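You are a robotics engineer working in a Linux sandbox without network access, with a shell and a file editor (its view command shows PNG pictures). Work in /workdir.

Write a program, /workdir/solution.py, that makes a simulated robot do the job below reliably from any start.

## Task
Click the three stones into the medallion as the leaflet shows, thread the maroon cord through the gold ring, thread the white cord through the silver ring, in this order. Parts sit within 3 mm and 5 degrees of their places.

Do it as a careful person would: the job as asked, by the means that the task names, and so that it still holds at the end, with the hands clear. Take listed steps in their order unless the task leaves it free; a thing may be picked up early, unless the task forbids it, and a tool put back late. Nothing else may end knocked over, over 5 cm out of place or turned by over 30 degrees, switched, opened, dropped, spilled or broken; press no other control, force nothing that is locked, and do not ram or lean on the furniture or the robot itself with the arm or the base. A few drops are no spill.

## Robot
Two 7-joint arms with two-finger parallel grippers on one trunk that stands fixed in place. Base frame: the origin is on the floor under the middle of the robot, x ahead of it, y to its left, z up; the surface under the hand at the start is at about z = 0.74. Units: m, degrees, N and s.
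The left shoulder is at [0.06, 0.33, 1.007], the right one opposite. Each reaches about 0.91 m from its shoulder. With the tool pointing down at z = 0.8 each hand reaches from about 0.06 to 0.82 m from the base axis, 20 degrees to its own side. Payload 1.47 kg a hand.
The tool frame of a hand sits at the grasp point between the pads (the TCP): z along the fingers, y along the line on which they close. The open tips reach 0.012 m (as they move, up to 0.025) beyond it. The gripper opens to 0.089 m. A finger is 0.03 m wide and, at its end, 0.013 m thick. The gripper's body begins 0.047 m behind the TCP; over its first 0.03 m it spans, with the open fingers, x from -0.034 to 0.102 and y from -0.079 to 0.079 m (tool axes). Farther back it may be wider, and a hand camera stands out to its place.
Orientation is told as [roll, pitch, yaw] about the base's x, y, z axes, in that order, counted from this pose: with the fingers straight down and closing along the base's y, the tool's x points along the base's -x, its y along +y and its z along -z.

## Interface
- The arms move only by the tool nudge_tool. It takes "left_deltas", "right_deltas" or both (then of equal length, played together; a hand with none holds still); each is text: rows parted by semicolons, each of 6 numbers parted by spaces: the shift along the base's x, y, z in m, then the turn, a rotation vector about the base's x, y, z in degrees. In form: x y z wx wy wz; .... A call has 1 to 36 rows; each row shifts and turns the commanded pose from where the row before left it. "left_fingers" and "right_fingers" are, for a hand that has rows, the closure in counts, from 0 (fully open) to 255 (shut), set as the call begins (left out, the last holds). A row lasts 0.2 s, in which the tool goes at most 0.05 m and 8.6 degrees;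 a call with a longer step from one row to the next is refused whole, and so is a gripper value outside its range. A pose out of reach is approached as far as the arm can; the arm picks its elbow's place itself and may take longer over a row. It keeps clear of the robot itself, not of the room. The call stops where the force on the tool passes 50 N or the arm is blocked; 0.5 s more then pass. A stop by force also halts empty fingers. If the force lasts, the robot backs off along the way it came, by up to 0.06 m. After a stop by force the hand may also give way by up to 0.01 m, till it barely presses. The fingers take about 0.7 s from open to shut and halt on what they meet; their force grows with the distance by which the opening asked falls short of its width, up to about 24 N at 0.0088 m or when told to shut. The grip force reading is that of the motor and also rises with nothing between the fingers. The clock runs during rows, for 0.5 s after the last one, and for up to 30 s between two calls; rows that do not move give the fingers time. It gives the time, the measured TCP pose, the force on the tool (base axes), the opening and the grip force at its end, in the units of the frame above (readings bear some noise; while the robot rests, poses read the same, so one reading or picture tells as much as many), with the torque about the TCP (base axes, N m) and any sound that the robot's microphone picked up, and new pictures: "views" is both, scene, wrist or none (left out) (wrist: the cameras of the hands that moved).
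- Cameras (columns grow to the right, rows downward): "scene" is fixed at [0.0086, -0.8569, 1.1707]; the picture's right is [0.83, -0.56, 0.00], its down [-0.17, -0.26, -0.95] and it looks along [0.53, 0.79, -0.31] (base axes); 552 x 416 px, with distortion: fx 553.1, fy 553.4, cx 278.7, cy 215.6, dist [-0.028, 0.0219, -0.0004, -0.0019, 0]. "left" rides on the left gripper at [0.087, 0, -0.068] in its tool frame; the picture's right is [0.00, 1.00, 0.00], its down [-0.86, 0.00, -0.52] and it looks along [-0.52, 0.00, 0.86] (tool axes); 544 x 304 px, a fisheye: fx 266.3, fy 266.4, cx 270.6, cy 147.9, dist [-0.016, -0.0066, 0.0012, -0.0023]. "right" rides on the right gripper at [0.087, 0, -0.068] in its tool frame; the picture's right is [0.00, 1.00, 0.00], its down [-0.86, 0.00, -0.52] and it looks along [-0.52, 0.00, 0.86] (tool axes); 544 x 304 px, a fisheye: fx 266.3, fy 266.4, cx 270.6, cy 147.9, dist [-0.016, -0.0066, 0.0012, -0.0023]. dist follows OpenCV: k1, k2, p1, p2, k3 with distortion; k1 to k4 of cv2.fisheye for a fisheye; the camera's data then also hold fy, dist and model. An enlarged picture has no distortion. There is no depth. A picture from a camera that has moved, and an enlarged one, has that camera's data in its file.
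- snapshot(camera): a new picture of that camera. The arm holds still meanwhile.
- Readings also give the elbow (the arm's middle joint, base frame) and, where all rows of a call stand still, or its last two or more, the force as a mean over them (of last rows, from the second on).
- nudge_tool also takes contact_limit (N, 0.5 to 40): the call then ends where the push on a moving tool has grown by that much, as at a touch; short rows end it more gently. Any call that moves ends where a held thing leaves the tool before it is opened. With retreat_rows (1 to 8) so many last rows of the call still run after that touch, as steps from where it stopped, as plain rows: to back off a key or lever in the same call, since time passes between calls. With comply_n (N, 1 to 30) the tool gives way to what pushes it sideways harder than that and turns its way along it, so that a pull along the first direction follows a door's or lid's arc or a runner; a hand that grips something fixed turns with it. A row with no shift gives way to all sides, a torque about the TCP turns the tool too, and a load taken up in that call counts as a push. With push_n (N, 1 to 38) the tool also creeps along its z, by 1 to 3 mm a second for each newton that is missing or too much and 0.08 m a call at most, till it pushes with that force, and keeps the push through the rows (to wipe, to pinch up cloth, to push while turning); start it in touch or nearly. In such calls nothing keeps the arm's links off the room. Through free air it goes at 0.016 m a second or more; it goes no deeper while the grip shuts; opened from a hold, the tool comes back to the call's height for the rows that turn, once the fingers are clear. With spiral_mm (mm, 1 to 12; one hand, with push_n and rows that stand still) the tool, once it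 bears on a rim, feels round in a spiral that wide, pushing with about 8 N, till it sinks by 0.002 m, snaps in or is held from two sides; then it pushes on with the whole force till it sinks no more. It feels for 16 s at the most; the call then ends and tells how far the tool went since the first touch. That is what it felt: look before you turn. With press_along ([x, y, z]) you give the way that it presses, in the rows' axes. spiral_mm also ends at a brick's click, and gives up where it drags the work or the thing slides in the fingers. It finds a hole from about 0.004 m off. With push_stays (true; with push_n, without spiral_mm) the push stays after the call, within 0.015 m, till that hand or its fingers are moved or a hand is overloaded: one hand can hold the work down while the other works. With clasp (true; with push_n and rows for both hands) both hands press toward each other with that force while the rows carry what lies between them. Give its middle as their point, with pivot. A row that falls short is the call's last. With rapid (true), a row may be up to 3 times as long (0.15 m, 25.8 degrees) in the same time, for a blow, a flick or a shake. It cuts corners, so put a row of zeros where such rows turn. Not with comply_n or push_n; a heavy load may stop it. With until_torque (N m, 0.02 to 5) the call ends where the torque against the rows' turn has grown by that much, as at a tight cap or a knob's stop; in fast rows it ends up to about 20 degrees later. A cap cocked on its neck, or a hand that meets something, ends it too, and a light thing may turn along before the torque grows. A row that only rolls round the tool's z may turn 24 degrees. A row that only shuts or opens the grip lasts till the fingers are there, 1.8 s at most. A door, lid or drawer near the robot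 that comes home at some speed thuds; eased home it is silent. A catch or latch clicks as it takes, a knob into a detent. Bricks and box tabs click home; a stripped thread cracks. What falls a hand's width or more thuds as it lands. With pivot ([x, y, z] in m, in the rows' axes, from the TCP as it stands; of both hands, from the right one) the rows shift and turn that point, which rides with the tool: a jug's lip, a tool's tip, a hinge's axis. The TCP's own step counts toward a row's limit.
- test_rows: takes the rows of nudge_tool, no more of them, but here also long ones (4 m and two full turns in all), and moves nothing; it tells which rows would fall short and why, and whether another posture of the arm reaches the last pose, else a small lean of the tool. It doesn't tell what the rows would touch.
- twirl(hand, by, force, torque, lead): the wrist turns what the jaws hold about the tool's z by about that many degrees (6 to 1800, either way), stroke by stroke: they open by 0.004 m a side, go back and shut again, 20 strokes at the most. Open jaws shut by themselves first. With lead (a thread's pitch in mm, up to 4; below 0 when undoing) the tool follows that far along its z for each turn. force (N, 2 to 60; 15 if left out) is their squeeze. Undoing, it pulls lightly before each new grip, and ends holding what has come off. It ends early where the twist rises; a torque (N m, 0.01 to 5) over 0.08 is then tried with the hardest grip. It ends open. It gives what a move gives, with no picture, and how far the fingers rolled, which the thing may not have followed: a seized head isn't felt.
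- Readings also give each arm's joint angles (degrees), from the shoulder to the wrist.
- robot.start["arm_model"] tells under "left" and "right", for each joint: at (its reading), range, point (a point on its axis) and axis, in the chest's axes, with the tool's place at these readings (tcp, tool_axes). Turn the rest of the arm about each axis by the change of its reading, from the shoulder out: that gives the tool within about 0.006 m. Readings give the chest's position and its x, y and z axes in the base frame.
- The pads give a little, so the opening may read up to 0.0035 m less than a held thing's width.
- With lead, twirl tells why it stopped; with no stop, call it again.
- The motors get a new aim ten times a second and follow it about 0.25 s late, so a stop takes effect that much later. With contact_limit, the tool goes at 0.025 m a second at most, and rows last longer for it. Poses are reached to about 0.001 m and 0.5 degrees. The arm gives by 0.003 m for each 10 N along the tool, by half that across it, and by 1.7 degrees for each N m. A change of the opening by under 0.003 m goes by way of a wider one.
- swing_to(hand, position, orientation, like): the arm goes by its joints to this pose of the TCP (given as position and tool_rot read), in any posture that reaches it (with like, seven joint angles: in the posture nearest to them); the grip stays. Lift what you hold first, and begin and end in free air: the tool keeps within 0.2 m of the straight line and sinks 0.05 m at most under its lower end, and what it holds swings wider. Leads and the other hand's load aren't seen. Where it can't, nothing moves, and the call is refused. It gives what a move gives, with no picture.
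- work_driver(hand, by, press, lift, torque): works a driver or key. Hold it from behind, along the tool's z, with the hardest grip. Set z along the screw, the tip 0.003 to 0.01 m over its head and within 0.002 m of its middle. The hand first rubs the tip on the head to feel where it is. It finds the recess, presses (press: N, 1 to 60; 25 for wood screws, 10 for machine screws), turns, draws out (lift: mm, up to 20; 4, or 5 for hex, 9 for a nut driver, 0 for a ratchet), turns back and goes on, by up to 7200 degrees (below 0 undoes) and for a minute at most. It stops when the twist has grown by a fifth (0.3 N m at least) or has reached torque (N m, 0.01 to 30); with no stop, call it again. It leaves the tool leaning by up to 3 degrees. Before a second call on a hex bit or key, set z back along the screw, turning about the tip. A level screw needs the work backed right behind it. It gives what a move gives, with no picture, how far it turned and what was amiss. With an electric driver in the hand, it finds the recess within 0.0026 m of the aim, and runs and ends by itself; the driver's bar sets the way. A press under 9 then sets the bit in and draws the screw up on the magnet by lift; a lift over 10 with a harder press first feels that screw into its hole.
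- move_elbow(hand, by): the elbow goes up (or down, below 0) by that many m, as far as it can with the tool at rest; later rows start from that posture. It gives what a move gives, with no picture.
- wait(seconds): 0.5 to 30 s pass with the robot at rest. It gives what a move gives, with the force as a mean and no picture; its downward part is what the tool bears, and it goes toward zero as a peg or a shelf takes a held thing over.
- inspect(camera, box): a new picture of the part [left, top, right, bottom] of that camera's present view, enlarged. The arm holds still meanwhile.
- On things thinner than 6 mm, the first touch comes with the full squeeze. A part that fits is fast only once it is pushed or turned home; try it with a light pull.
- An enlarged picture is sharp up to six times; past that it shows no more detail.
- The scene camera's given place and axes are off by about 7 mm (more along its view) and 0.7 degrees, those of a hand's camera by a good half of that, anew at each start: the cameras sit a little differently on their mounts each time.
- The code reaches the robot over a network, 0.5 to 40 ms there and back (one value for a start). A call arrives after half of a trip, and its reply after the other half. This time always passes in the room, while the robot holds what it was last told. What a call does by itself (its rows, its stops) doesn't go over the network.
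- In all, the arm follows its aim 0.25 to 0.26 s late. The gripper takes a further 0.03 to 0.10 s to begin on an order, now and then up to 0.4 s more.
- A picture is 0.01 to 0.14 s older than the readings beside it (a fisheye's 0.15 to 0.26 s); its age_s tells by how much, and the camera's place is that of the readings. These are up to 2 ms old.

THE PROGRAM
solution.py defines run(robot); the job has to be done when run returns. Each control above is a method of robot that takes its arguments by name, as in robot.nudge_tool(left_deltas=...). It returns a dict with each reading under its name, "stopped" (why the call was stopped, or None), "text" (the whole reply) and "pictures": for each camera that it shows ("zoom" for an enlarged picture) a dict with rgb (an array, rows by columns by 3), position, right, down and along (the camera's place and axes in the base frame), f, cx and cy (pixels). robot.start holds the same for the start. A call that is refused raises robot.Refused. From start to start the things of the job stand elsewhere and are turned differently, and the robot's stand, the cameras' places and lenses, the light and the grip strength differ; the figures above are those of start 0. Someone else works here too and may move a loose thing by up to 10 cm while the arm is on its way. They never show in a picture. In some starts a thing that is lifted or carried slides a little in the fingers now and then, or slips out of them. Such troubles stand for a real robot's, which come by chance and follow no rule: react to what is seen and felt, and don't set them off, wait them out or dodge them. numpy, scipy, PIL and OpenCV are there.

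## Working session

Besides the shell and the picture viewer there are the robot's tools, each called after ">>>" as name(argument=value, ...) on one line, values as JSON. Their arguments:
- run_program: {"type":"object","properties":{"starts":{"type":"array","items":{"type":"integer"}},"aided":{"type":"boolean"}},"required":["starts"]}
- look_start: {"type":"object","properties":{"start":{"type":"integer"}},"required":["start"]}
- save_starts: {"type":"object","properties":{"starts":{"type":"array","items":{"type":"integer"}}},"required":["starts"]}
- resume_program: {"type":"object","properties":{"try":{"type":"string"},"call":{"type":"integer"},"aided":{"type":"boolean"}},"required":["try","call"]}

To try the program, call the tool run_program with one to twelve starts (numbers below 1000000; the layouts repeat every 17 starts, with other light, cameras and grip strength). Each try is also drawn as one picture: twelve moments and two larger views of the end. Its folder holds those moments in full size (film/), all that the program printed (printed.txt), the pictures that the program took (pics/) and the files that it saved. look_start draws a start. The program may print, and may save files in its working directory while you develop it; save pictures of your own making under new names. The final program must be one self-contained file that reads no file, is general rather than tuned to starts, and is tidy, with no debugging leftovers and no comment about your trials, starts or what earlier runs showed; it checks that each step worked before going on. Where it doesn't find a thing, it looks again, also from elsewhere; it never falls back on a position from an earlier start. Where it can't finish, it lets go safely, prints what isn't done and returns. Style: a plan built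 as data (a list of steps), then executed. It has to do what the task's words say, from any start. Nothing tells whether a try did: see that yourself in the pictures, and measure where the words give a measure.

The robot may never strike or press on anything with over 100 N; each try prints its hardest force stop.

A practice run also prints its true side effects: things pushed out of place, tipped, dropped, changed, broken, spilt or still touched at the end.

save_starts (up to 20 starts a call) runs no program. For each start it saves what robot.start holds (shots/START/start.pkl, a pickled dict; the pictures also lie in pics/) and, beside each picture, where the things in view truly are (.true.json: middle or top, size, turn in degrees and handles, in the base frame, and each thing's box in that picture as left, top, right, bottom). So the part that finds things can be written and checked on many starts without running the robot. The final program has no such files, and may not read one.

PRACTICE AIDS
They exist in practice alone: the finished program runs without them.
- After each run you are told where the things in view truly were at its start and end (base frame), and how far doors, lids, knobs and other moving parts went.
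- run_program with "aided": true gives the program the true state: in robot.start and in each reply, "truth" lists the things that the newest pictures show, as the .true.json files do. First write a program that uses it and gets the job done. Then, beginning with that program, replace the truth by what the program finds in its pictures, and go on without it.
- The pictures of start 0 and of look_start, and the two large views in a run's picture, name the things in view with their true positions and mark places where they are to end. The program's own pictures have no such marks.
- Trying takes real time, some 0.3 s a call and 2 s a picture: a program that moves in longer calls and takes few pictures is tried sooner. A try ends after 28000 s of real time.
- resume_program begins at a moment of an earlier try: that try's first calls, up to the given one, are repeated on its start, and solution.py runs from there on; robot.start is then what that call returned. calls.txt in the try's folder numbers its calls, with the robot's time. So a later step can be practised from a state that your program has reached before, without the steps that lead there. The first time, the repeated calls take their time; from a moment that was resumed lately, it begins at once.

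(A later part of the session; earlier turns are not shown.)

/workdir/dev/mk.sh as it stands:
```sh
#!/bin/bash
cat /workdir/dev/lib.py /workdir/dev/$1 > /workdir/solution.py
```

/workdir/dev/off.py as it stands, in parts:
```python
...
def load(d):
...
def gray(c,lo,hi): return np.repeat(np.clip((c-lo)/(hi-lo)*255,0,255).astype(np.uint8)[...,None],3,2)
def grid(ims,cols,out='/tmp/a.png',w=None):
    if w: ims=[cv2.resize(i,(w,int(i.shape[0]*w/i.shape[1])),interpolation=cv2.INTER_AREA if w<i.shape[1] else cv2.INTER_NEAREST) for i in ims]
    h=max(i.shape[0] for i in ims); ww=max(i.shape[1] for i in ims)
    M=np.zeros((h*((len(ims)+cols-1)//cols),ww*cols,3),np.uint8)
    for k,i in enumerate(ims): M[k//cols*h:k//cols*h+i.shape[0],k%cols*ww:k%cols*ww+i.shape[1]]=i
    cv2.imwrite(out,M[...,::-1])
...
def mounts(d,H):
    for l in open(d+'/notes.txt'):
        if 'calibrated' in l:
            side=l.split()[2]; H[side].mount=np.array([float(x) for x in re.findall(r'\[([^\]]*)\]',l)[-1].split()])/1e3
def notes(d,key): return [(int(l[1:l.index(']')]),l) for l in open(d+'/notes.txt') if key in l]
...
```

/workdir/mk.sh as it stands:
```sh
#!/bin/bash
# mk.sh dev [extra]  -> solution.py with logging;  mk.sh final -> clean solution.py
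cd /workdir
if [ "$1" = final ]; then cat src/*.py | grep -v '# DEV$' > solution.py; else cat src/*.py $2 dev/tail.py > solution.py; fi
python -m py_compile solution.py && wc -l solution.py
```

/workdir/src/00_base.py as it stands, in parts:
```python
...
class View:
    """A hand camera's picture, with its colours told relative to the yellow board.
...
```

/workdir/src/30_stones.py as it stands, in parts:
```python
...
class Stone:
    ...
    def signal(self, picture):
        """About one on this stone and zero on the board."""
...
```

```bash
cd /workdir && cat src/40_cords.py src/90_plan.py dev/tail.py dev/sum.sh
```

```text
# ---------------------------------------------------------------------------------------------
# The cords

CORD_RADIUS = 0.0015
CORD_STEP = 0.003       # between the points of a traced strand
CORD_OPENING = 0.0175
CORD_PINCH = 0.0013     # a harder squeeze would press the cord out of the fingertips
CARRY_HEIGHT = 0.31     # of the TCP above the rings, at which a cord hangs clear of them
LEAD = 0.18             # the length that hangs from the fingers to be threaded
THREAD_TILT = 8.0       # brings the hanging end well into the camera's field
# The fingers' edge while the cord is fed in: its distance from the ring, its height and the tilt.
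FEED = [(0.055, 0.085, -10), (0.045, 0.045, -15), (0.026, 0.02, -20)]


@dataclass(frozen=True)
class Cord:
    name: str
    ring: str

    def signal(self, picture):
        """About one on this cord and zero on the board."""
        if self.name == "maroon":
            value = -picture.green / 0.3
        else:
            value = (picture.blue + 2.5 * np.minimum(picture.green, 0)) / 0.6
        return np.clip(value, 0, 1.5)


MAROON, WHITE = Cord("maroon", "gold"), Cord("white", "silver")


def cord_hand(bench, cord):
    """The hand on the side of the cord's ring, and the direction from the medallion to that ring."""
    outward = unit(bench.medallion.in_ring(cord.ring) - bench.medallion.centre)
    return bench.use("left" if outward[1] > 0 else "right"), outward


class CordMap:
    """What a view shows of a cord that lies on the board."""

    def __init__(self, view, medallion, cord, around, half_size):
        self.plan = plan = Plan(view, [*around[:2], medallion.board_z + CORD_RADIUS], half_size)
        self.in_sight = cv2.erode(plan.board.astype(np.uint8), disc(4)) & ~medallion.covers(view, plan.points)
        self.ridge = np.clip(cv2.morphologyEx(cord.signal(plan), cv2.MORPH_TOPHAT, disc(6)), 0, 1) * self.in_sight
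        self.free = (plan.bare & self.in_sight).astype(np.float32)

    def follow(self, start, direction):
        """The points along the cord from a place on it, for as far as it runs on smoothly."""
        points, turns = [start], np.arange(-42, 43, 3)
        while len(points) < 0.5 / CORD_STEP:
            ahead = points[-1] + heading(direction + turns)[:, None] * np.arange(0.002, 0.008, 0.0012)[:, None]
            scores = self.plan.at(self.ridge, ahead).mean(axis=1) - 0.002 * abs(turns)
            if scores.max() < 0.2:
                break
            direction += turns[scores.argmax()]
            points.append(points[-1] + CORD_STEP * heading(direction))
        return np.array(points)

    def strands(self):
        """The stretches of cord that can be told, each as a row of points."""
        seeds, strands, directions = cv2.blur(self.ridge, (3, 3)), [], np.arange(0, 180, 6)
        for _ in range(12):
            _, strength, _, cell = cv2.minMaxLoc(seeds)
            if strength < 0.3:
                break
            seed = self.plan.point(cell)
            lines = seed + heading(directions)[:, None] * np.linspace(-0.009, 0.009, 13)[:, None]
            direction = directions[self.plan.at(self.ridge, lines).sum(axis=1).argmax()]
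            strand = np.concatenate([self.follow(seed, direction + 180)[:0:-1], self.follow(seed, direction)])
            for point in strand:
                seeds[flat_distance(self.plan.points, point) < 0.006] = 0
            if len(strand) * CORD_STEP > 0.05:
                strands.append(strand)
        return strands

    def is_free(self, points):
        """Whether there is only bare board at these places."""
        return (self.plan.at(self.free, points) > 0.5).mean() > 0.98

    def begins_at_an_end(self, strand):
        fan = heading(bearing(strand[0] - strand[3]) + np.arange(-60, 61, 15))
        return self.is_free(strand[0] + fan[:, None] * np.arange(0.008, 0.015, 0.002)[:, None])

    def grasp_yaw(self, medallion, hand, strand, index):
        """The yaw at which the hand can take the strand there, its camera toward the strand's beginning."""
        yaw = hand.wrist_yaw(bearing(strand[index + 4] - strand[index - 4]))
        if yaw is None or gripper_clearance(medallion, strand[index], yaw) < 0.006:
            return None
        beside = [(x, side * y, 0) for x in np.linspace(-0.016, 0.016, 9) for y in np.arange(0.007, 0.024, 0.002) for side in (1, -1)]
        return yaw if self.is_free(strand[index] + np.array(beside) @ tool_axes(yaw).T) else None


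@dataclass
class CordGrasp:
    """Where to take a cord. `lead` is the length from there to its end, if that end was seen."""

    strand: np.ndarray
    index: int
    yaw: float
    lead: float | None


def choose_cord_grasp(bench, hand, cord_map):
    """The best grasp that a map offers, or None; one at the lead's length from an end is preferred."""
    options = []
    for strand in (way for strand in cord_map.strands() for way in (strand, strand[::-1])):
        has_end = cord_map.begins_at_an_end(strand)
        for index in range(5, len(strand) - 5, 2):
            yaw = cord_map.grasp_yaw(bench.medallion, hand, strand, index)
            if yaw is None:
                continue
            lead = index * CORD_STEP + 0.002
            if has_end and abs(lead - LEAD) < 0.025:
                bend = flat_distance(strand[index], (strand[index - 5] + strand[index + 5]) / 2)
                options.append((abs(lead - LEAD) + 10 * bend, CordGrasp(strand, index, yaw, lead)))
            else:
                options.append((1 - CORD_STEP * min(index, len(strand) - index), CordGrasp(strand, index, yaw, None)))
    return min(options, key=lambda option: option[0], default=(0, None))[1]


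def find_cord(bench, hand, cord, outward):
    """Look over the board, from several places if need be, for a place to take the cord."""
    fallback = None
    for x, out in [(0, 0.22), (-0.07, 0.1), (0.07, 0.1), (0, -0.15)]:
        spot = bench.medallion.centre + [x, 0, -RING_HEIGHT] + out * outward
        hand.travel(hand.view_position(spot, 0.38, 10 * hand.outward, 22), 10 * hand.outward, 22, bench.safe_z, opening=0.089, rest=1)
        grasp = choose_cord_grasp(bench, hand, CordMap(hand.look(spot, 0.3), bench.medallion, cord, spot, (0.25, 0.26)))
        note("cord", cord.name, grasp and (len(grasp.strand), grasp.strand[0], grasp.strand[grasp.index], grasp.yaw, grasp.lead))  # DEV
        if grasp and grasp.lead:
            return grasp
        fallback = fallback or grasp
    if fallback is None:
        raise Setback(f"the {cord.name} cord was not found")
    return fallback


def pick_cord(bench, hand, cord, grasp):
    """Pinch the cord, with the fingertips pressed lightly on the board."""
    place = grasp.strand[grasp.index]
    hand.travel(place + (TIP + 0.07) * UP, grasp.yaw, 0, bench.safe_z, opening=CORD_OPENING, rest=1)
    near = CordMap(hand.look(place, 0.07), bench.medallion, cord, place, (0.06, 0.06))
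    seen = grasp.strand[max(0, grasp.index - 12):grasp.index + 12]
    shifts = heading(grasp.yaw + 90) * np.arange(-0.006, 0.0061, 0.0005)[:, None]
    match = near.plan.at(cv2.blur(near.ridge, (3, 3)), seen + shifts[:, None]).mean(axis=1)
    note("match %.2f" % match.max(), shifts[match.argmax()])  # DEV
    if match.max() < 0.35:
        raise Setback("the cord does not lie where it was seen")
    place = place + shifts[match.argmax()]
    hand.move(place + (TIP + 0.006) * UP, step=0.02)
    hand.move(place + (TIP - 0.006) * UP, step=0.0015, contact_limit=2)
    hand.move(rest=2, push_n=5, push_stays=True)
    hand.fingers(CORD_PINCH, push_n=5)
    note("cord grip", (hand.position - place) * 1e3, hand.width, _REC.log[-1][2][hand.side + "_gripper_force"])  # DEV


def lay_cord(bench, hand, outward):
    """Lay a held cord out on the board beside the medallion, drawing it away from there, and let go."""
    board = bench.medallion.centre + (TIP - RING_HEIGHT) * UP
    hand.rise(bench.medallion.centre[2] + CARRY_HEIGHT, step=0.02)
    hand.move(board + 0.11 * outward + 0.34 * UP, hand.wrist_yaw(bearing(outward) + 90 * hand.outward), 0, eased=True)
    hand.move(board + 0.14 * outward + 0.2 * UP)
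    hand.move(board + 0.35 * outward + 0.02 * UP, step=0.02)
    release_cord(hand)


def release_cord(hand):
    hand.fingers(0.019)
    hand.move(hand.aim + 0.08 * UP, step=0.02)


def spot_tip(view, cord, guess, reach):
    """The hanging end's place at the height of the guess and within reach of it, or None.

    In the picture the cord comes up from the fingers and stops, with bare board on three sides.
    """
    scale, signal = view.scale(guess), np.clip(2 * cord.signal(view), 0, 1)
    half = int(0.006 * scale)
    down, across = np.mgrid[-half:half + 1, -half:half + 1] / scale
    score = np.zeros_like(signal)
    for lean in np.radians(np.arange(-45, 46, 15)):
        along, side = down * np.cos(lean) + across * np.sin(lean), across * np.cos(lean) - down * np.sin(lean)
        stub = abs(along - 0.0022) < 0.0028
        parts = [stub & (abs(side) < 0.0009), stub & (abs(side - 0.003) < 0.0005), stub & (abs(side + 0.003) < 0.0005),
                 (abs(side) < 0.002) & (abs(along + 0.0025) < 0.0008)]
        on, *off = (cv2.filter2D(signal, -1, part / part.sum()) for part in parts)
        score = np.maximum(score, on - np.max(off, axis=0))
    within = cv2.circle(np.zeros_like(score), view.project(guess).astype(int).tolist(), int(reach * scale), 1, -1)
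    _, strength, _, pixel = cv2.minMaxLoc(score * within)
    origin, direction = view.ray(pixel)
    note("  tip %.2f" % strength, (origin + direction * (guess - origin)[2] / direction[2] - guess) * 1e3)  # DEV
    return origin + direction * (guess - origin)[2] / direction[2] if strength > 0.55 else None


def sight_tip(hand, cord, guess, reach):
    """The hanging end's place once it hangs still, and the line of sight to it."""
    last = None
    for pause in (1.0, 0.5, 0.8, 1.4, 2.0, 2.6):
        hand.wait(pause)
        view = hand.look(guess, reach + 0.01)
        tip = spot_tip(view, cord, guess, reach)
        if tip is not None and last is not None and np.linalg.norm(tip - last) < 0.0025:
            return (tip + last) / 2, unit(tip - view.camera()[0])
        last = tip
    raise Setback("the cord's end does not hang where it should")


def lower_through(bench, hand, cord, lead, outward):
    """Hang the cord's end over the ring and lower it through along the camera's line of sight."""
    ring, yaw = bench.medallion.in_ring(cord.ring), bearing(outward) - 45 * hand.outward
    hanging = -0.062 * heading(yaw) - (lead + TIP - 0.014) * UP      # from the TCP to the cord's end
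    hand.move(ring + 0.07 * outward + 0.04 * UP - hanging, yaw, THREAD_TILT, eased=True)
    tip, sight = sight_tip(hand, cord, hand.position + hanging, 0.045)
    for beyond, reach in ((-0.035, 0.012), (0.025, 0.008)):
        target = ring + beyond * sight
        note("aim", beyond, (tip - hand.position) * 1e3, (target - tip) * 1e3)  # DEV
        hand.move(hand.aim + target - tip, step=0.01, eased=True)
        tip, sight = sight_tip(hand, cord, target, reach)


def feed(bench, hand, cord):
    """Feed the hanging length in after the end."""
    ring = bench.medallion.in_ring(cord.ring)
    for distance, height, tilt in FEED:
        edge = ring + distance * heading(hand.yaw) + height * UP
        hand.move(edge - tool_axes(hand.yaw, tilt) @ [FINGER_HALF, 0, TIP], tilt=tilt, step=0.01, eased=True)


def is_threaded(bench, cord):
    """Whether views from all round agree on a place where the cord passes through the ring's opening."""
    hand, outward = cord_hand(bench, cord)
    cells = np.mgrid[-0.011:0.0111:0.0004, -0.011:0.0111:0.0004].reshape(2, -1)
    cells = cells[:, np.hypot(*cells) < RING_RADIUS - RING_WIRE + 0.0003]
    agreement = np.ones(cells.shape[1])
    for turn, slant in ((-60, 35), (0, 50), (60, 35), (60, 0)):
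        bench.face(hand, bench.medallion.centre + 0.02 * outward, 0.22, bearing(outward) + turn, CLEAR_SIGHT - slant)
        view = hand.look(bench.medallion.centre, 0.062)
        bench.track_medallion(view)
        agreement = np.minimum(agreement, view.sample(cord.signal(view), view.project(bench.medallion.in_ring(cord.ring, *cells))))
    note("threaded", cord.name, [int((agreement > t).sum()) for t in (0.3, 0.45, 0.6, 0.8)], bench.medallion.centre, bench.medallion.yaw)  # DEV
    return (agreement > 0.6).sum() >= 12


def thread_cord(bench, cord):
    """Thread a cord through its ring."""
    bench.headroom = 0.12
    hand, outward = cord_hand(bench, cord)
    grasp = find_cord(bench, hand, cord, outward)
    pick_cord(bench, hand, cord, grasp)
    try:
        hand.rise(hand.aim[2] + 0.02, step=0.007)
        hand.rise(bench.medallion.centre[2] + CARRY_HEIGHT, eased=True)
        if grasp.lead is None:
            raise Setback("no end of the cord lay free")
        lower_through(bench, hand, cord, grasp.lead, outward)
        feed(bench, hand, cord)
    except Slipped:
        release_cord(hand)
        raise
    except (Setback, bench.refused):
        lay_cord(bench, hand, outward)
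        raise
    release_cord(hand)
    if not is_threaded(bench, cord):
        raise Setback("the cord does not pass through the ring")


# ---------------------------------------------------------------------------------------------
# The job

# Each step: its name, how often it is tried, and what does it. A step checks its own result.
PLAN = [
    ("find the medallion", 2, find_medallion),
    ("calibrate the right camera", 2, calibrate, "right"),
    ("calibrate the left camera", 2, calibrate, "left"),
    ("click in the green stone", 8, set_stone, GREEN),
    ("click in the red stone", 8, set_stone, RED),
    ("click in the blue stone", 8, set_stone, BLUE),
    ("thread the maroon cord through the gold ring", 6, thread_cord, MAROON),
    ("thread the white cord through the silver ring", 6, thread_cord, WHITE),
]


def perform(bench, name, tries, action, *arguments):
    """Try a step until it has worked. Returns whether it has."""
    for _ in range(tries):
        try:
            action(bench, *arguments)
        except (Setback, bench.refused) as reason:
            print(f"Trying to {name}: {reason}.")
            note("SETBACK", reason)  # DEV
        else:
            print(f"Done: {name}.") if False else note("done", name)  # DEV
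            return True
    return False


def run(robot):
    bench = Bench(robot)
    for index, step in enumerate(PLAN):
        if not perform(bench, *step):
            print("Not done: " + "; ".join(name for name, *_ in PLAN[index:]) + ".")
            break
    for hand in bench.active:
        bench.face(hand, bench.medallion.centre - 0.03 * UP, 0.3, 120 * hand.outward, -10)  # DEV
        hand.look(bench.medallion.centre - 0.03 * UP, 0.14)  # DEV
        bench.park(hand)


# ---- dev tail
import pickle as _pickle, traceback as _tb
np.set_printoptions(precision=4, suppress=True, linewidth=170)
_REC = None
def note(*a):
    with open('notes.txt', 'a') as f: print('[%d]' % (len(_REC.log) - 1), *a, file=f)
class _Rec:
    def __init__(s, robot):
        s._r = robot; s.start = robot.start; s.Refused = robot.Refused; s.log = [('start', {}, robot.start)]
    def __getattr__(s, name):
        def f(**k):
            r = getattr(s._r, name)(**k); s.log.append((name, k, r))
            h = [l for l in r['text'].splitlines() if l.startswith('heard')]
            if h or (r['stopped'] and 'contact_limit' not in k and 'spiral_mm' not in k): note('  !!', name, h, r['stopped'])
            return r
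        return f
_real_run = run
def run(robot):
    global _REC
    _REC = _Rec(robot)
    try: _real_run(_REC)
    finally: _pickle.dump(_REC.log, open('log.pkl', 'wb'))
#!/bin/bash
for d in "$@"; do echo "== $d"; grep -v "spot\|calibrated\|upright" $d/notes.txt | grep -v "!! nudge_tool \['heard: snap'\]" | sed 's/stopped in row \([0-9]*\) ([a-z]* hand): \(.\{0,40\}\).*/r\1 \2/; s/the force on the tool changed by as much/touch/; s/\(\.[0-9][0-9][0-9][0-9]\)[0-9]*/\1/g' | cut -c1-150; done
```

```bash
cd /workdir && ./mk.sh dev
```

```text
1113 solution.py
```

>>> run_program(starts=[48,49,50,52,54,55], aided=true)

```text
start 48: the program ran to its end; ended at 316 s after 196 calls; force stops 0; side effects: none; picture: runs/020_start48/film.png
truly, at the start (base frame, m): green stone middle [0.249, -0.126, 0.757], turned 122.0 degrees; red stone middle [0.264, -0.075, 0.757], turned -91.0 degrees; blue stone middle [0.36, -0.049, 0.757], turned 68.0 degrees; maroon cord middle [0.394, 0.294, 0.753]; gold ring top [0.395, 0.094, 0.821], turned 0.0 degrees; white cord middle [0.394, -0.182, 0.753]; silver ring top [0.395, 0.016, 0.821], turned -180.0 degrees; gold medallion middle [0.395, 0.055, 0.821], turned -90.0 degrees; yellow work board middle [0.385, 0.055, 0.778], turned -90.0 degrees; blue rope brass end middle [0.598, 0.112, 0.748], turned 178.0 degrees
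truly, at the end (base frame, m): green stone middle [0.394, 0.055, 0.82], turned -176.0 degrees; red stone middle [0.374, 0.054, 0.82], turned 138.0 degrees; blue stone middle [0.414, 0.057, 0.82], turned 41.0 degrees; maroon cord middle [0.427, 0.122, 0.771]; gold ring top [0.392, 0.094, 0.821], turned 4.0 degrees; white cord middle [0.443, -0.025, 0.772]; silver ring top [0.397, 0.017, 0.821], turned -176.0 degrees; gold medallion middle [0.394, 0.055, 0.821], turned -86.0 degrees; yellow work board middle [0.385, 0.055, 0.778], turned -90.0 degrees; yellow rope brass end middle [0.598, 0.043, 0.748], turned -1.0 degrees; blue rope brass end middle [0.598, 0.112, 0.748], turned 178.0 degrees; red rope middle [0.628, 0.055, 0.746]; blue rope middle [0.598, 0.225, 0.747]; yellow rope middle [0.598, -0.115, 0.747]; red rope brass end middle [0.628, 0.258, 0.748], turned -1.0 degrees; red rope brass end middle [0.628, -0.148, 0.748], turned 178.0 degrees
Trying to click in the green stone: the fingers did not close on the stone.

start 49: the program ran to its end; ended at 157 s after 93 calls; force stops 0; side effects: none; picture: runs/020_start49/film.png
truly, at the start (base frame, m): green stone middle [0.388, 0.076, 0.757], turned 7.0 degrees; red stone middle [0.387, 0.033, 0.757], turned 5.0 degrees; blue stone middle [0.354, 0.022, 0.757], turned -60.0 degrees; maroon cord middle [0.444, 0.244, 0.753]; gold ring top [0.445, 0.044, 0.821], turned 0.0 degrees; white cord middle [0.444, -0.232, 0.753]; silver ring top [0.445, -0.034, 0.821], turned -180.0 degrees; gold medallion middle [0.445, 0.005, 0.821], turned -90.0 degrees; yellow work board middle [0.435, 0.005, 0.778], turned -90.0 degrees; blue rope middle [0.648, 0.175, 0.747]; blue rope brass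 end middle [0.648, 0.288, 0.748], turned -1.0 degrees; red rope brass end middle [0.678, 0.208, 0.748], turned -1.0 degrees; blue rope brass end middle [0.648, 0.062, 0.748], turned 178.0 degrees
truly, at the end (base frame, m): green stone middle [0.446, 0.006, 0.82], turned 87.0 degrees; red stone middle [0.387, 0.033, 0.757], turned 5.0 degrees; blue stone middle [0.354, 0.022, 0.757], turned -60.0 degrees; maroon cord middle [0.444, 0.244, 0.753]; gold ring top [0.445, 0.044, 0.821], turned 0.0 degrees; white cord middle [0.444, -0.232, 0.753]; silver ring top [0.446, -0.033, 0.821], turned -180.0 degrees; blue napkin middle [0.382, -0.617, 0.754]; red tea towel middle [0.591, -0.604, 0.756]
Trying to click in the red stone: the stone does not stand free where it was seen.
Trying to click in the red stone: the stone does not stand free where it was seen.
Trying to click in the red stone: the stone does not stand free where it was seen.
Trying to click in the red stone: the stone does not stand free where it was seen.
Trying to click in the red stone: the stone does not stand free where it was seen.
Trying to click in the red stone: the stone does not stand free where it was seen.
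Trying to click in the red stone: the stone does not stand free where it was seen.
Trying to click in the red stone: the stone does not stand free where it was seen.
Not done: click in the red stone; click in the blue stone; thread the maroon cord through the gold ring; thread the white cord through the silver ring.

start 50: the program ran to its end; ended at 313 s after 211 calls; force stops 0; side effects: none; picture: runs/020_start50/film.png
truly, at the start (base frame, m): green stone middle [0.299, -0.186, 0.757], turned 85.0 degrees; red stone middle [0.321, 0.06, 0.757], turned 43.0 degrees; blue stone middle [0.313, 0.017, 0.757], turned -150.0 degrees; maroon cord middle [0.394, 0.094, 0.753]; gold ring top [0.395, -0.106, 0.821], turned 0.0 degrees; white cord middle [0.394, -0.382, 0.753]; silver ring top [0.395, -0.184, 0.821], turned -180.0 degrees; gold medallion middle [0.395, -0.145, 0.821], turned -90.0 degrees; yellow work board middle [0.385, -0.145, 0.778], turned -90.0 degrees
truly, at the end (base frame, m): green stone middle [0.394, -0.145, 0.82], turned 36.0 degrees; red stone middle [0.315, -0.366, 0.758], turned -130.0 degrees; blue stone middle [0.313, 0.017, 0.757], turned -150.0 degrees; maroon cord middle [0.394, 0.094, 0.753]; gold ring top [0.394, -0.106, 0.821], turned 1.0 degrees; white cord middle [0.394, -0.382, 0.753]; silver ring top [0.395, -0.184, 0.821], turned -179.0 degrees; gold medallion middle [0.394, -0.145, 0.821], turned -89.0 degrees; yellow rope brass end middle [0.598, -0.473, 0.748], turned 178.0 degrees; blue napkin middle [0.332, -0.767, 0.754]; yellow rope middle [0.598, -0.315, 0.747]
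Trying to click in the red stone: it slipped out of the fingers.
Trying to click in the red stone: the stone did not snap in.
Trying to click in the red stone: the stone does not stand free where it was seen.
Trying to click in the red stone: the fingers did not close on the stone.
Trying to click in the red stone: the fingers did not close on the stone.
Trying to click in the red stone: the fingers did not close on the stone.
Trying to click in the red stone: the fingers did not close on the stone.
Trying to click in the red stone: the fingers did not close on the stone.
Not done: click in the red stone; click in the blue stone; thread the maroon cord through the gold ring; thread the white cord through the silver ring.

start 52: the program ran to its end; ended at 361 s after 212 calls; force stops 0; side effects: none; picture: runs/020_start52/film.png
truly, at the start (base frame, m): green stone middle [0.264, -0.223, 0.757], turned 143.0 degrees; red stone middle [0.232, -0.036, 0.757], turned 54.0 degrees; blue stone middle [0.261, -0.115, 0.757], turned -101.0 degrees; maroon cord middle [0.394, 0.144, 0.753]; gold ring top [0.395, -0.056, 0.821], turned 0.0 degrees; white cord middle [0.394, -0.332, 0.753]; silver ring top [0.395, -0.134, 0.821], turned -180.0 degrees; blue rope middle [0.598, 0.075, 0.747]; red rope brass end middle [0.628, 0.108, 0.748], turned -1.0 degrees; blue rope brass end middle [0.598, 0.188, 0.748], turned -1.0 degrees; blue rope brass end middle [0.598, -0.038, 0.748], turned 178.0 degrees; gold medallion middle [0.395, -0.095, 0.821], turned -90.0 degrees; medallion leaflet middle [0.791, -0.076, 0.873], turned -90.0 degrees; red rope middle [0.628, -0.095, 0.746]; yellow rope brass end middle [0.598, -0.107, 0.748], turned -1.0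 degrees; yellow work board middle [0.385, -0.095, 0.778], turned -90.0 degrees
truly, at the end (base frame, m): green stone middle [0.396, -0.095, 0.82], turned 96.0 degrees; red stone middle [0.376, -0.095, 0.82], turned -76.0 degrees; blue stone middle [0.416, -0.094, 0.82], turned -45.0 degrees; maroon cord middle [0.413, -0.03, 0.773]; gold ring top [0.395, -0.056, 0.821], turned 1.0 degrees; white cord middle [0.433, -0.174, 0.772]; silver ring top [0.397, -0.134, 0.821], turned -179.0 degrees; blue napkin middle [0.332, -0.717, 0.754]; yellow rope brass end middle [0.598, -0.423, 0.748], turned 178.0 degrees; red tea towel middle [0.542, -0.704, 0.756]
Trying to thread the white cord through the silver ring: it slipped out of the fingers.

start 54: the program ran to its end; ended at 304 s after 173 calls; force stops 0; side effects: none; picture: runs/020_start54/film.png
truly, at the start (base frame, m): green stone middle [0.286, -0.138, 0.757], turned 16.0 degrees; red stone middle [0.241, -0.022, 0.757], turned 5.0 degrees; blue stone middle [0.334, -0.072, 0.757], turned -177.0 degrees; maroon cord middle [0.394, 0.244, 0.753]; gold ring top [0.395, 0.044, 0.821], turned 0.0 degrees; white cord middle [0.394, -0.232, 0.753]; silver ring top [0.395, -0.034, 0.821], turned -180.0 degrees; gold medallion middle [0.395, 0.005, 0.821], turned -90.0 degrees; blue rope middle [0.598, 0.175, 0.747]; yellow work board middle [0.385, 0.005, 0.778], turned -90.0 degrees; blue rope brass end middle [0.598, 0.062, 0.748], turned 178.0 degrees; red rope brass end middle [0.628, 0.208, 0.748], turned -1.0 degrees; yellow rope middle [0.598, -0.165, 0.747]; blue rope brass end middle [0.598, 0.288, 0.748], turned -1.0 degrees; yellow rope brass end middle [0.598, -0.323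, 0.748], turned 178.0 degrees; red rope brass end middle [0.628, -0.198, 0.748], turned 178.0 degrees
truly, at the end (base frame, m): green stone middle [0.395, 0.004, 0.82], turned 81.0 degrees; red stone middle [0.375, 0.004, 0.82], turned -130.0 degrees; blue stone middle [0.415, 0.005, 0.82], turned -74.0 degrees; maroon cord middle [0.435, 0.064, 0.775]; gold ring top [0.394, 0.043, 0.821], turned 2.0 degrees; white cord middle [0.417, -0.066, 0.773]; silver ring top [0.396, -0.034, 0.821], turned -178.0 degrees; blue napkin middle [0.332, -0.617, 0.754]; red tea towel middle [0.542, -0.604, 0.756]; yellow rope brass end middle [0.598, -0.323, 0.748], turned 178.0 degrees

start 55: the program ran to its end; ended at 391 s after 225 calls; force stops 0; side effects: none; picture: runs/020_start55/film.png
truly, at the start (base frame, m): green stone middle [0.278, -0.168, 0.757], turned -105.0 degrees; red stone middle [0.341, -0.024, 0.757], turned -39.0 degrees; blue stone middle [0.309, 0.179, 0.757], turned 36.0 degrees; maroon cord middle [0.394, 0.194, 0.753]; gold ring top [0.395, -0.006, 0.821], turned 0.0 degrees; white cord middle [0.394, -0.282, 0.753]; silver ring top [0.395, -0.084, 0.821], turned -180.0 degrees; gold medallion middle [0.395, -0.045, 0.821], turned -90.0 degrees; yellow work board middle [0.385, -0.045, 0.778], turned -90.0 degrees; blue rope middle [0.598, 0.125, 0.747]; blue rope brass end middle [0.598, 0.238, 0.748], turned -1.0 degrees; yellow rope middle [0.598, -0.215, 0.747]; red rope brass end middle [0.628, 0.158, 0.748], turned -1.0 degrees; red rope brass end middle [0.628, -0.248, 0.748], turned 178.0 degrees; yellow rope brass end middle [0.598, -0.057, 0.748], turned -1.0 degrees; blue rope brass end middle [0.598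, 0.012, 0.748], turned 178.0 degrees
truly, at the end (base frame, m): green stone middle [0.395, -0.046, 0.82], turned -56.0 degrees; red stone middle [0.375, -0.046, 0.82], turned -12.0 degrees; blue stone middle [0.415, -0.046, 0.82], turned 83.0 degrees; maroon cord middle [0.43, 0.017, 0.772]; gold ring top [0.396, -0.007, 0.821], turned -1.0 degrees; white cord middle [0.438, -0.115, 0.774]; silver ring top [0.395, -0.085, 0.821], turned 179.0 degrees; blue napkin middle [0.332, -0.667, 0.754]; red tea towel middle [0.542, -0.654, 0.756]; yellow rope brass end middle [0.598, -0.373, 0.748], turned 178.0 degrees
Trying to thread the maroon cord through the gold ring: it slipped out of the fingers.
Trying to thread the maroon cord through the gold ring: no end of the cord lay free.
```

```bash
cd /workdir && dev/sum.sh runs/020_start49 runs/020_start50; grep -h "upright\|spot" runs/020_start49/notes.txt | head -20
```

```text
== runs/020_start49
[5] done find the medallion
[15] done calibrate the right camera
[26] done calibrate the left camera
[38] grasp left 100 [ 0.2033 -0.     28.9957] 0.02
[40] held green [0.5546 0.0008 0.339 ] score 5.1
[42] track [0.4463 0.0058 0.821 ] -0.6227
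[47] touch [-0.8424 -0.3359 -0.3371] ['heard: snap']
[49] done click in the green stone
[53] SETBACK the stone does not stand free where it was seen
[57] SETBACK the stone does not stand free where it was seen
[64] SETBACK the stone does not stand free where it was seen
[68] SETBACK the stone does not stand free where it was seen
[72] SETBACK the stone does not stand free where it was seen
[79] SETBACK the stone does not stand free where it was seen
[86] SETBACK the stone does not stand free where it was seen
[90] SETBACK the stone does not stand free where it was seen
== runs/020_start50
[5] done find the medallion
[15] done calibrate the right camera
[26] done calibrate the left camera
[39] grasp right -130 [ 0.1482 -0.     29.492 ] 0.02
[41] held green [-0.3432 -0.0006 -0.2055] score 4.3
[43] track [ 0.3943 -0.1451  0.821 ] -0.4337
[45] touch [-0.2943 -0.4703  0.1271] ['heard: snap']
[47] done click in the green stone
[60] grasp left 80 [-6.4731  0.     29.5135] 0.0126
[62] held red [-0.6856  0.0004 -0.4124] score 3.0
[63]   !! nudge_tool [] r6 the held thing left the tool; the comman
[63] SETBACK it slipped out of the fingers
[76] grasp right -130 [-7.6107 -0.     28.8864] 0.011
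[78] held red [1.5709 0.0048 0.929 ] score 3.0
[80] track [ 0.3931 -0.1457  0.8209] 0.6578
[84] touch [ 0.4849 -0.1262  0.8864] []
[89] touch [-1.1151  0.4738  1.6864] []
[95] touch [1.7849 0.4738 0.0864] []
[98] touch [0.1849 1.4738 1.1864] []
[101] touch [-0.0151 -1.3262  1.3864] []
[104] touch [-2.6151  0.1738  2.0864] []
[108] touch [ 2.2849  0.1738 -0.1136] []
[111] touch [-1.1151  1.1738  1.6864] []
[114] touch [ 1.7849 -0.8262  0.1864] []
[118] touch [-1.0151 -1.2262  1.8864] []
[123] touch [1.5849 0.4738 0.1864] []
[128] SETBACK the stone did not snap in
[135] SETBACK the stone does not stand free where it was seen
[148] grasp right -130 [-6.5397 -0.     29.7129] 0.0106
[150] SETBACK the fingers did not close on the stone
[163] grasp right -130 [-7.3118 -0.     29.4017] 0.0103
[165] SETBACK the fingers did not close on the stone
[178] grasp right -130 [-6.8314 -0.     29.4017] 0.0106
[180] SETBACK the fingers did not close on the stone
[192] grasp right -130 [-6.6711 -0.     28.8016] 0.0104
[194] SETBACK the fingers did not close on the stone
[206] grasp right -130 [-6.4636 -0.     29.1127] 0.0107
[208] SETBACK the fingers did not close on the stone
[28] spot green 0.86 [0.389  0.0764 0.7585]
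[28] spot red 0.83 [0.3875 0.0344 0.7585]
[28] spot blue 0.92 [0.3545 0.0224 0.7585]
[30] upright green [0.3883 0.0768 0.7525] grow -0.18 miss 0.22
[33] upright green [0.3885 0.0766 0.7525] grow -0.15 miss 0.10
[51] spot green 0.01 [ 0.4303 -0.1307  0.7585]
[51] spot red 0.79 [0.3883 0.0343 0.7585]
[51] spot blue 0.91 [0.3538 0.0223 0.7585]
[53] upright red [0.3871 0.0332 0.7525] grow -0.13 miss 0.05
[55] spot green 0.01 [ 0.4303 -0.1322  0.7585]
[55] spot red 0.81 [0.3883 0.0343 0.7585]
[55] spot blue 0.9 [0.3553 0.0238 0.7585]
[57] upright red [0.3874 0.0337 0.7525] grow -0.13 miss 0.05
[59] spot green 0.01 [ 0.4603 -0.1442  0.7585]
[59] spot red 0.82 [0.3883 0.0328 0.7585]
[59] spot blue 0.93 [0.3538 0.0223 0.7585]
[61] upright red [0.3874 0.0333 0.7525] grow -0.05 miss 0.13
[66] spot green 0.01 [ 0.4288 -0.1202  0.7585]
[66] spot red 0.84 [0.3868 0.0343 0.7585]
[66] spot blue 0.88 [0.3538 0.0223 0.7585]
```

```bash
cd /workdir && for s in 48 52 54 55; do echo == $s; grep -h "threaded\|SETBACK\|cord grip\|aim\|!!" runs/020_start$s/notes.txt | grep -v snap | cut -c1-170; done; cat dev/show.py dev/off.py
```

```text
== 48
[43] SETBACK the fingers did not close on the stone
[124] cord grip [ 0.5577 -1.0676 23.5743] 0.001 26.9
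[131] aim -0.035 [ -46.7198  -47.2609 -189.8   ] [  1.8615 -67.6463  -4.399 ]
[136] aim 0.025 [ -47.4994  -47.1134 -190.199 ] [  3.0416   1.4804 -59.9601]
[154] threaded maroon [172, 158, 146, 125] [0.3937 0.056  0.8207] 3.9551495139288497
[163] cord grip [-0.7437  1.2393 23.1955] 0.0019 27.1
[170] aim -0.035 [ -49.7747   44.575  -189.6   ] [-3.5894 67.8816 -4.7394]
[175] aim 0.025 [ -50.1536   43.733  -189.1394] [  3.0252  -1.7792 -59.9306]
[193] threaded white [292, 255, 222, 184] [0.3948 0.0546 0.8207] 3.716506845294867
== 52
[105] cord grip [ 0.8975  1.0169 23.0603] 0.0017 27.5
[112] aim -0.035 [ -49.0724  -48.5431 -189.7   ] [  7.11   -65.9761  -5.2638]
[117] aim 0.025 [ -50.374   -50.8714 -188.9638] [ -0.3902   3.2152 -59.9906]
[135] threaded maroon [204, 184, 145, 82] [ 0.3963 -0.0946  0.8207] 1.13117536938598
[144] cord grip [ 0.0882 -0.5804 23.2691] 0.0018 27.7
[151] aim -0.035 [ -51.4913   48.2046 -189.8   ] [ 5.3498 65.2469 -3.874 ]
[156] aim 0.025 [ -51.4497   48.1487 -189.874 ] [  0.5474  -1.5055 -59.9896]
[171]   !! nudge_tool [] stopped in row 25 (right hand): the held thing left the tool; the commanded pose is now the measured one
[171] SETBACK it slipped out of the fingers
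[179] cord grip [ 0.1599 -0.6709 22.9691] 0.0016 27.6
[186] aim -0.035 [ -40.8864   41.3053 -189.9   ] [-7.2737 73.9088 -3.8339]
[191] aim 0.025 [ -42.78     41.2875 -190.9339] [  5.288   -3.3982 -59.8916]
[209] threaded white [165, 145, 133, 113] [ 0.3954 -0.0946  0.8207] 0.7946489768617215
== 54
[99] cord grip [-0.421  -0.1322 23.259 ] 0.0017 26.1
[106] aim -0.035 [ -45.1147  -46.3789 -189.8   ] [  0.8415 -70.1777  -3.9395]
[111] aim 0.025 [ -44.4364  -47.5586 -189.9395] [  2.2804   3.5489 -59.8607]
[129] threaded maroon [129, 113, 104, 91] [0.3943 0.0035 0.8206] 1.6141888398839985
[138] cord grip [ 0.9163 -0.0546 23.1677] 0.0015 25.7
[147] aim -0.035 [ -42.5538   39.3528 -189.7   ] [-6.2756 74.9074 -4.1378]
[152] aim 0.025 [ -44.2908   41.1587 -190.2378] [  4.8187  -3.6337 -59.892 ]
[170] threaded white [310, 270, 241, 197] [0.3956 0.0045 0.8206] 1.44382324656892
== 55
[103] cord grip [ 0.3145 -0.9781 23.8546] 0.001 27.4
[110] aim -0.035 [ -46.0231  -47.9452 -189.8   ] [ -1.0676 -66.605   -3.942 ]
[115] aim 0.025 [ -45.0634  -46.9579 -188.942 ] [  2.1463   1.0897 -59.8374]
[121]   !! nudge_tool [] stopped in row 9 (left hand): the held thing left the tool; the commanded pose is now the measured one
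[123] SETBACK it slipped out of the fingers
[138] cord grip [-0.2811 -0.5318 22.8546] 0.0014 25.3
[145] SETBACK no end of the cord lay free
[153] cord grip [ 0.0748  0.3396 23.1546] 0.0017 27.6
[160] aim -0.035 [ -45.8352  -45.5528 -189.8   ] [ -1.6489 -68.836   -3.6638]
[165] aim 0.025 [ -43.7091  -44.938  -189.2638] [  1.872    1.4288 -59.8032]
[183] threaded maroon [242, 223, 196, 165] [ 0.3953 -0.0463  0.8207] -0.6418426975667764
[192] cord grip [ 0.4778  0.2273 23.1856] 0.0019 27.6
[199] aim -0.035 [ -42.7665   46.516  -189.8   ] [-1.0483 68.5682 -3.7305]
[204] aim 0.025 [ -42.3272   45.9717 -189.5305] [  1.9544  -0.0936 -59.9193]
[222] threaded white [241, 196, 171, 129] [ 0.395  -0.0448  0.8207] -0.9063916445112875
from off import *
import sys
d=sys.argv[1]; log=pickle.load(open(d+'/log.pkl','rb')); ims=[]
cols=int(sys.argv[2]); w=int(sys.argv[3])
idx=[]
for a in sys.argv[4:]:
    if '-' in a: x,y=map(int,a.split('-')); idx+=[i for i in range(x,min(y+1,len(log))) if log[i][0] in('inspect','snapshot')]
    else: idx.append(int(a))
for i in idx:
    p=list(log[i][2]['pictures'].values())[0]; im=np.array(p['rgb']); im=cv2.resize(im,(w,w*im.shape[0]//im.shape[1]),interpolation=cv2.INTER_AREA)
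    cv2.putText(im,str(i),(3,14),0,0.5,(0,255,255),1); ims.append(im)
grid(ims,cols)
import sys,glob,pickle,os
sys.path.insert(0,'/workdir')
import numpy as np,cv2
np.set_printoptions(precision=3,suppress=True,linewidth=170)
SRC=''.join(open(f).read() for f in sorted(glob.glob('/workdir/src/*.py')))
exec(compile(SRC,'SRC','exec'),globals())
class FakeHand:
    def __init__(s,side): s.side=side; s.mount=np.zeros(6); s.outward=OUTWARD[side]
def load(d):
    log=pickle.load(open(d+'/log.pkl','rb'))
    H={s:FakeHand(s) for s in('left','right')}
    out=[]
    for i,(n,k,r) in enumerate(log):
        if n in('inspect','snapshot') and k['camera']!='scene':
            p=r['pictures']['zoom' if n=='inspect' else k['camera']]
            out.append((i,n,k['camera'],p))
    T={t['name']:t for n,k,r in log for t in r.get('truth',[])}
    return log,H,out,T
def gray(c,lo,hi): return np.repeat(np.clip((c-lo)/(hi-lo)*255,0,255).astype(np.uint8)[...,None],3,2)
def grid(ims,cols,out='/tmp/a.png',w=None):
    if w: ims=[cv2.resize(i,(w,int(i.shape[0]*w/i.shape[1])),interpolation=cv2.INTER_AREA if w<i.shape[1] else cv2.INTER_NEAREST) for i in ims]
    h=max(i.shape[0] for i in ims); ww=max(i.shape[1] for i in ims)
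    M=np.zeros((h*((len(ims)+cols-1)//cols),ww*cols,3),np.uint8)
    for k,i in enumerate(ims): M[k//cols*h:k//cols*h+i.shape[0],k%cols*ww:k%cols*ww+i.shape[1]]=i
    cv2.imwrite(out,M[...,::-1])
import json
def loadpic(f,hand=None):
    p={k:(np.array(v) if isinstance(v,list) else v) for k,v in json.load(open(f.replace('.png','.json'))).items()}
    p['rgb']=cv2.imread(f)[...,::-1].copy()
    return View(p,hand or FakeHand('right'))
def note(*a): print(*a)
import re
def mounts(d,H):
    for l in open(d+'/notes.txt'):
        if 'calibrated' in l:
            side=l.split()[2]; H[side].mount=np.array([float(x) for x in re.findall(r'\[([^\]]*)\]',l)[-1].split()])/1e3
def notes(d,key): return [(int(l[1:l.index(']')]),l) for l in open(d+'/notes.txt') if key in l]
def pose_at(log,i,side):
    while side+'_position' not in log[i][2]: i-=1
    r=log[i][2]; a=r[side+'_tool_rot']; return np.array(r[side+'_position']),tool_axes(a[2],a[1],a[0]),r
```

```bash
cd /workdir && cat dev/x_drop.py; ls runs | tail -20; grep -h dropped runs/019_*/notes.txt | cut -c1-160; dev/sum.sh runs/020_start48 | head -12; grep upright runs/020_start48/notes.txt | head -5
```

```text
def drop(bench, stone, seat):
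    rng = np.random.default_rng(int(bench.hands['left'].lens['f'] * 1e4) + int(stone.cup_x * 1e4) + 500)
    grip = pick_stone(bench, stone)
    hand = grip.hand
    if seat:
        click_in(bench, grip); grip.let_go(); return
    yaw = cup_yaw(bench, hand, stone)
    at = bench.medallion.point([stone.cup_x + rng.normal() * 0.012, rng.normal() * 0.018, CUP_FLOOR + rng.uniform(0.03, 0.07)])
    hand.travel(at - tool_axes(yaw) @ grip.foot, yaw, 0, bench.safe_z, step=0.025)
    hand.fingers(0.06); hand.wait(1.0)
    for yaw in (15, 105, 195, 280):
        bench.face(hand, bench.medallion.centre - 0.035 * UP, 0.26, yaw * hand.outward, -17)
        hand.look(bench.medallion.centre - 0.035 * UP, 0.08)
    T = {t['name']: t for t in _REC.log[-1][2]['truth']}
    for k in range(1, 9): T = {**{t['name']: t for t in _REC.log[-k][2].get('truth', [])}, **T}
    t = T.get(stone.name + ' stone')
    note('dropped', stone.name, t and (((np.array(t['centre']) - bench.medallion.centre) * 1e3).round(), t['tilt']), 'med', T['gold medallion']['tilt'], T['gold medallion']['yaw'])


PLAN = PLAN[:3] + [("g", 2, lambda b: drop(b, GREEN, int(b.hands['left'].lens['f'] * 1e3) % 2)), ("r", 2, drop, RED, 0), ("b", 2, drop, BLUE, 0)]
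016_start46
017_start36
017_start43
018_start36
018_start43
018_start44
019_start34
019_start35
019_start37
019_start39
019_start41
019_start42
019_start46
019_start47
020_start48
020_start49
020_start50
020_start52
020_start54
020_start55
[49] dropped green (array([11.,  5.,  1.]), 0) med 0 -90.0
[72] dropped red (array([-3., -4.,  1.]), 109) med 0 -90.0
[98] dropped blue (array([ 32., -48., -64.]), 180) med 0 -90.0
[53] dropped green (array([13.,  4.,  2.]), 0) med 0 -90.0
[78] dropped red (array([  1., -22.,  -0.]), 180) med 0 -90.0
[103] dropped blue (array([102., -35., -63.]), 180) med 0 -90.0
[49] dropped green (array([10.,  4.,  1.]), 0) med 0 -90.0
[72] dropped red (array([  9., -88., -62.]), 90) med 0 -90.0
[96] dropped blue (array([220., -50., -74.]), 90) med 0 -90.0
[49] dropped green (array([11.,  4.,  2.]), 0) med 0 -90.0
[75] dropped red (array([-1., -2.,  2.]), 90) med 0 -90.0
[98] dropped blue (array([ 28., -34., -61.]), 90) med 0 -90.0
[67] dropped green (array([8., 4., 1.]), 0) med 0 -90.0
[92] dropped red (array([-44., -68., -62.]), 90) med 0 -90.0
[118] dropped blue (array([166., -97., -64.]), 180) med 0 -90.0
[50] dropped green (array([10.,  7.,  1.]), 0) med 0 -90.0
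[77] dropped red (array([-4., -3.,  1.]), 16) med 0 -90.0
[102] dropped blue (array([ 183., -135.,  -74.]), 90) med 0 -90.0
[50] dropped green (array([-104.,  223.,  -59.]), 90) med 0 -90.0
[82] dropped red (array([ 44.,  77., -62.]), 90) med 0 -90.0
[105] dropped blue (array([110.,  26., -62.]), 90) med 0 -90.0
[50] dropped green (array([10., -2.,  1.]), 0) med 0 -90.0
[77] dropped red (array([-75.,  18., -62.]), 90) med 0 -90.0
[104] dropped blue (array([ 29., 138., -62.]), 90) med 0 -90.0
== runs/020_start48
[5] done find the medallion
[15] done calibrate the right camera
[26] done calibrate the left camera
[41] grasp left 130 [-0.929  -0.     29.3297] 0.0
[43] SETBACK the fingers did not close on the stone
[56] grasp left 130 [-0.4842 -0.     29.0289] 0.0198
[58] held green [-0.0428 -0.0001 -0.0259] score 4.8
[60] track [0.3948 0.0554 0.8207] -0.5298
[64] touch [-0.5156 -0.3081  0.2002] ['heard: snap']
[66] done click in the green stone
[78] grasp left 130 [-6.517 -0.    29.692] 0.0122
[30] upright green [ 0.2481 -0.125   0.7522] grow -0.14 miss 0.18
[33] upright green [ 0.2463 -0.1453  0.7522] grow -0.22 miss 0.48
[47] upright green [ 0.244  -0.1848  0.7522] grow -0.12 miss 0.23
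[50] upright green [ 0.2446 -0.1849  0.7522] grow -0.16 miss 0.12
[70] upright red [ 0.2633 -0.0743  0.7522] grow -0.09 miss 0.08
```

```bash
cd /workdir/dev && cat > e30.py <<'EOF'
from off import *
import sys
ims=[]
for s,k in [(34,0),(34,1),(35,1),(39,1),(42,1),(39,2)]:
    d=f'../runs/019_start{s}'; log,H,out,T=load(d); mounts(d,H)
    i,l=notes(d,'dropped')[k]; stone=STONES[k]
    V=[View(p,H[c]) for j,n,c,p in out if j<=i][-4:]
    for v in V[:2]:
        h,w=v.rgb.shape[:2]
        c=(slice(h//4,3*h//4),slice(w//4,3*w//4)) if k<2 else (slice(None),slice(None))
        ims+= [v.rgb[c],gray(stone.signal(v),0,1)[c]]
    print(v.rgb.shape, v.picture['f'])
grid(ims,4,w=330)
EOF
python e30.py
```

```text
(544, 544, 3) 759.2
(544, 544, 3) 757.7
(544, 544, 3) 757.7
(544, 544, 3) 757.7
(544, 544, 3) 770.6
(544, 544, 3) 757.7
```

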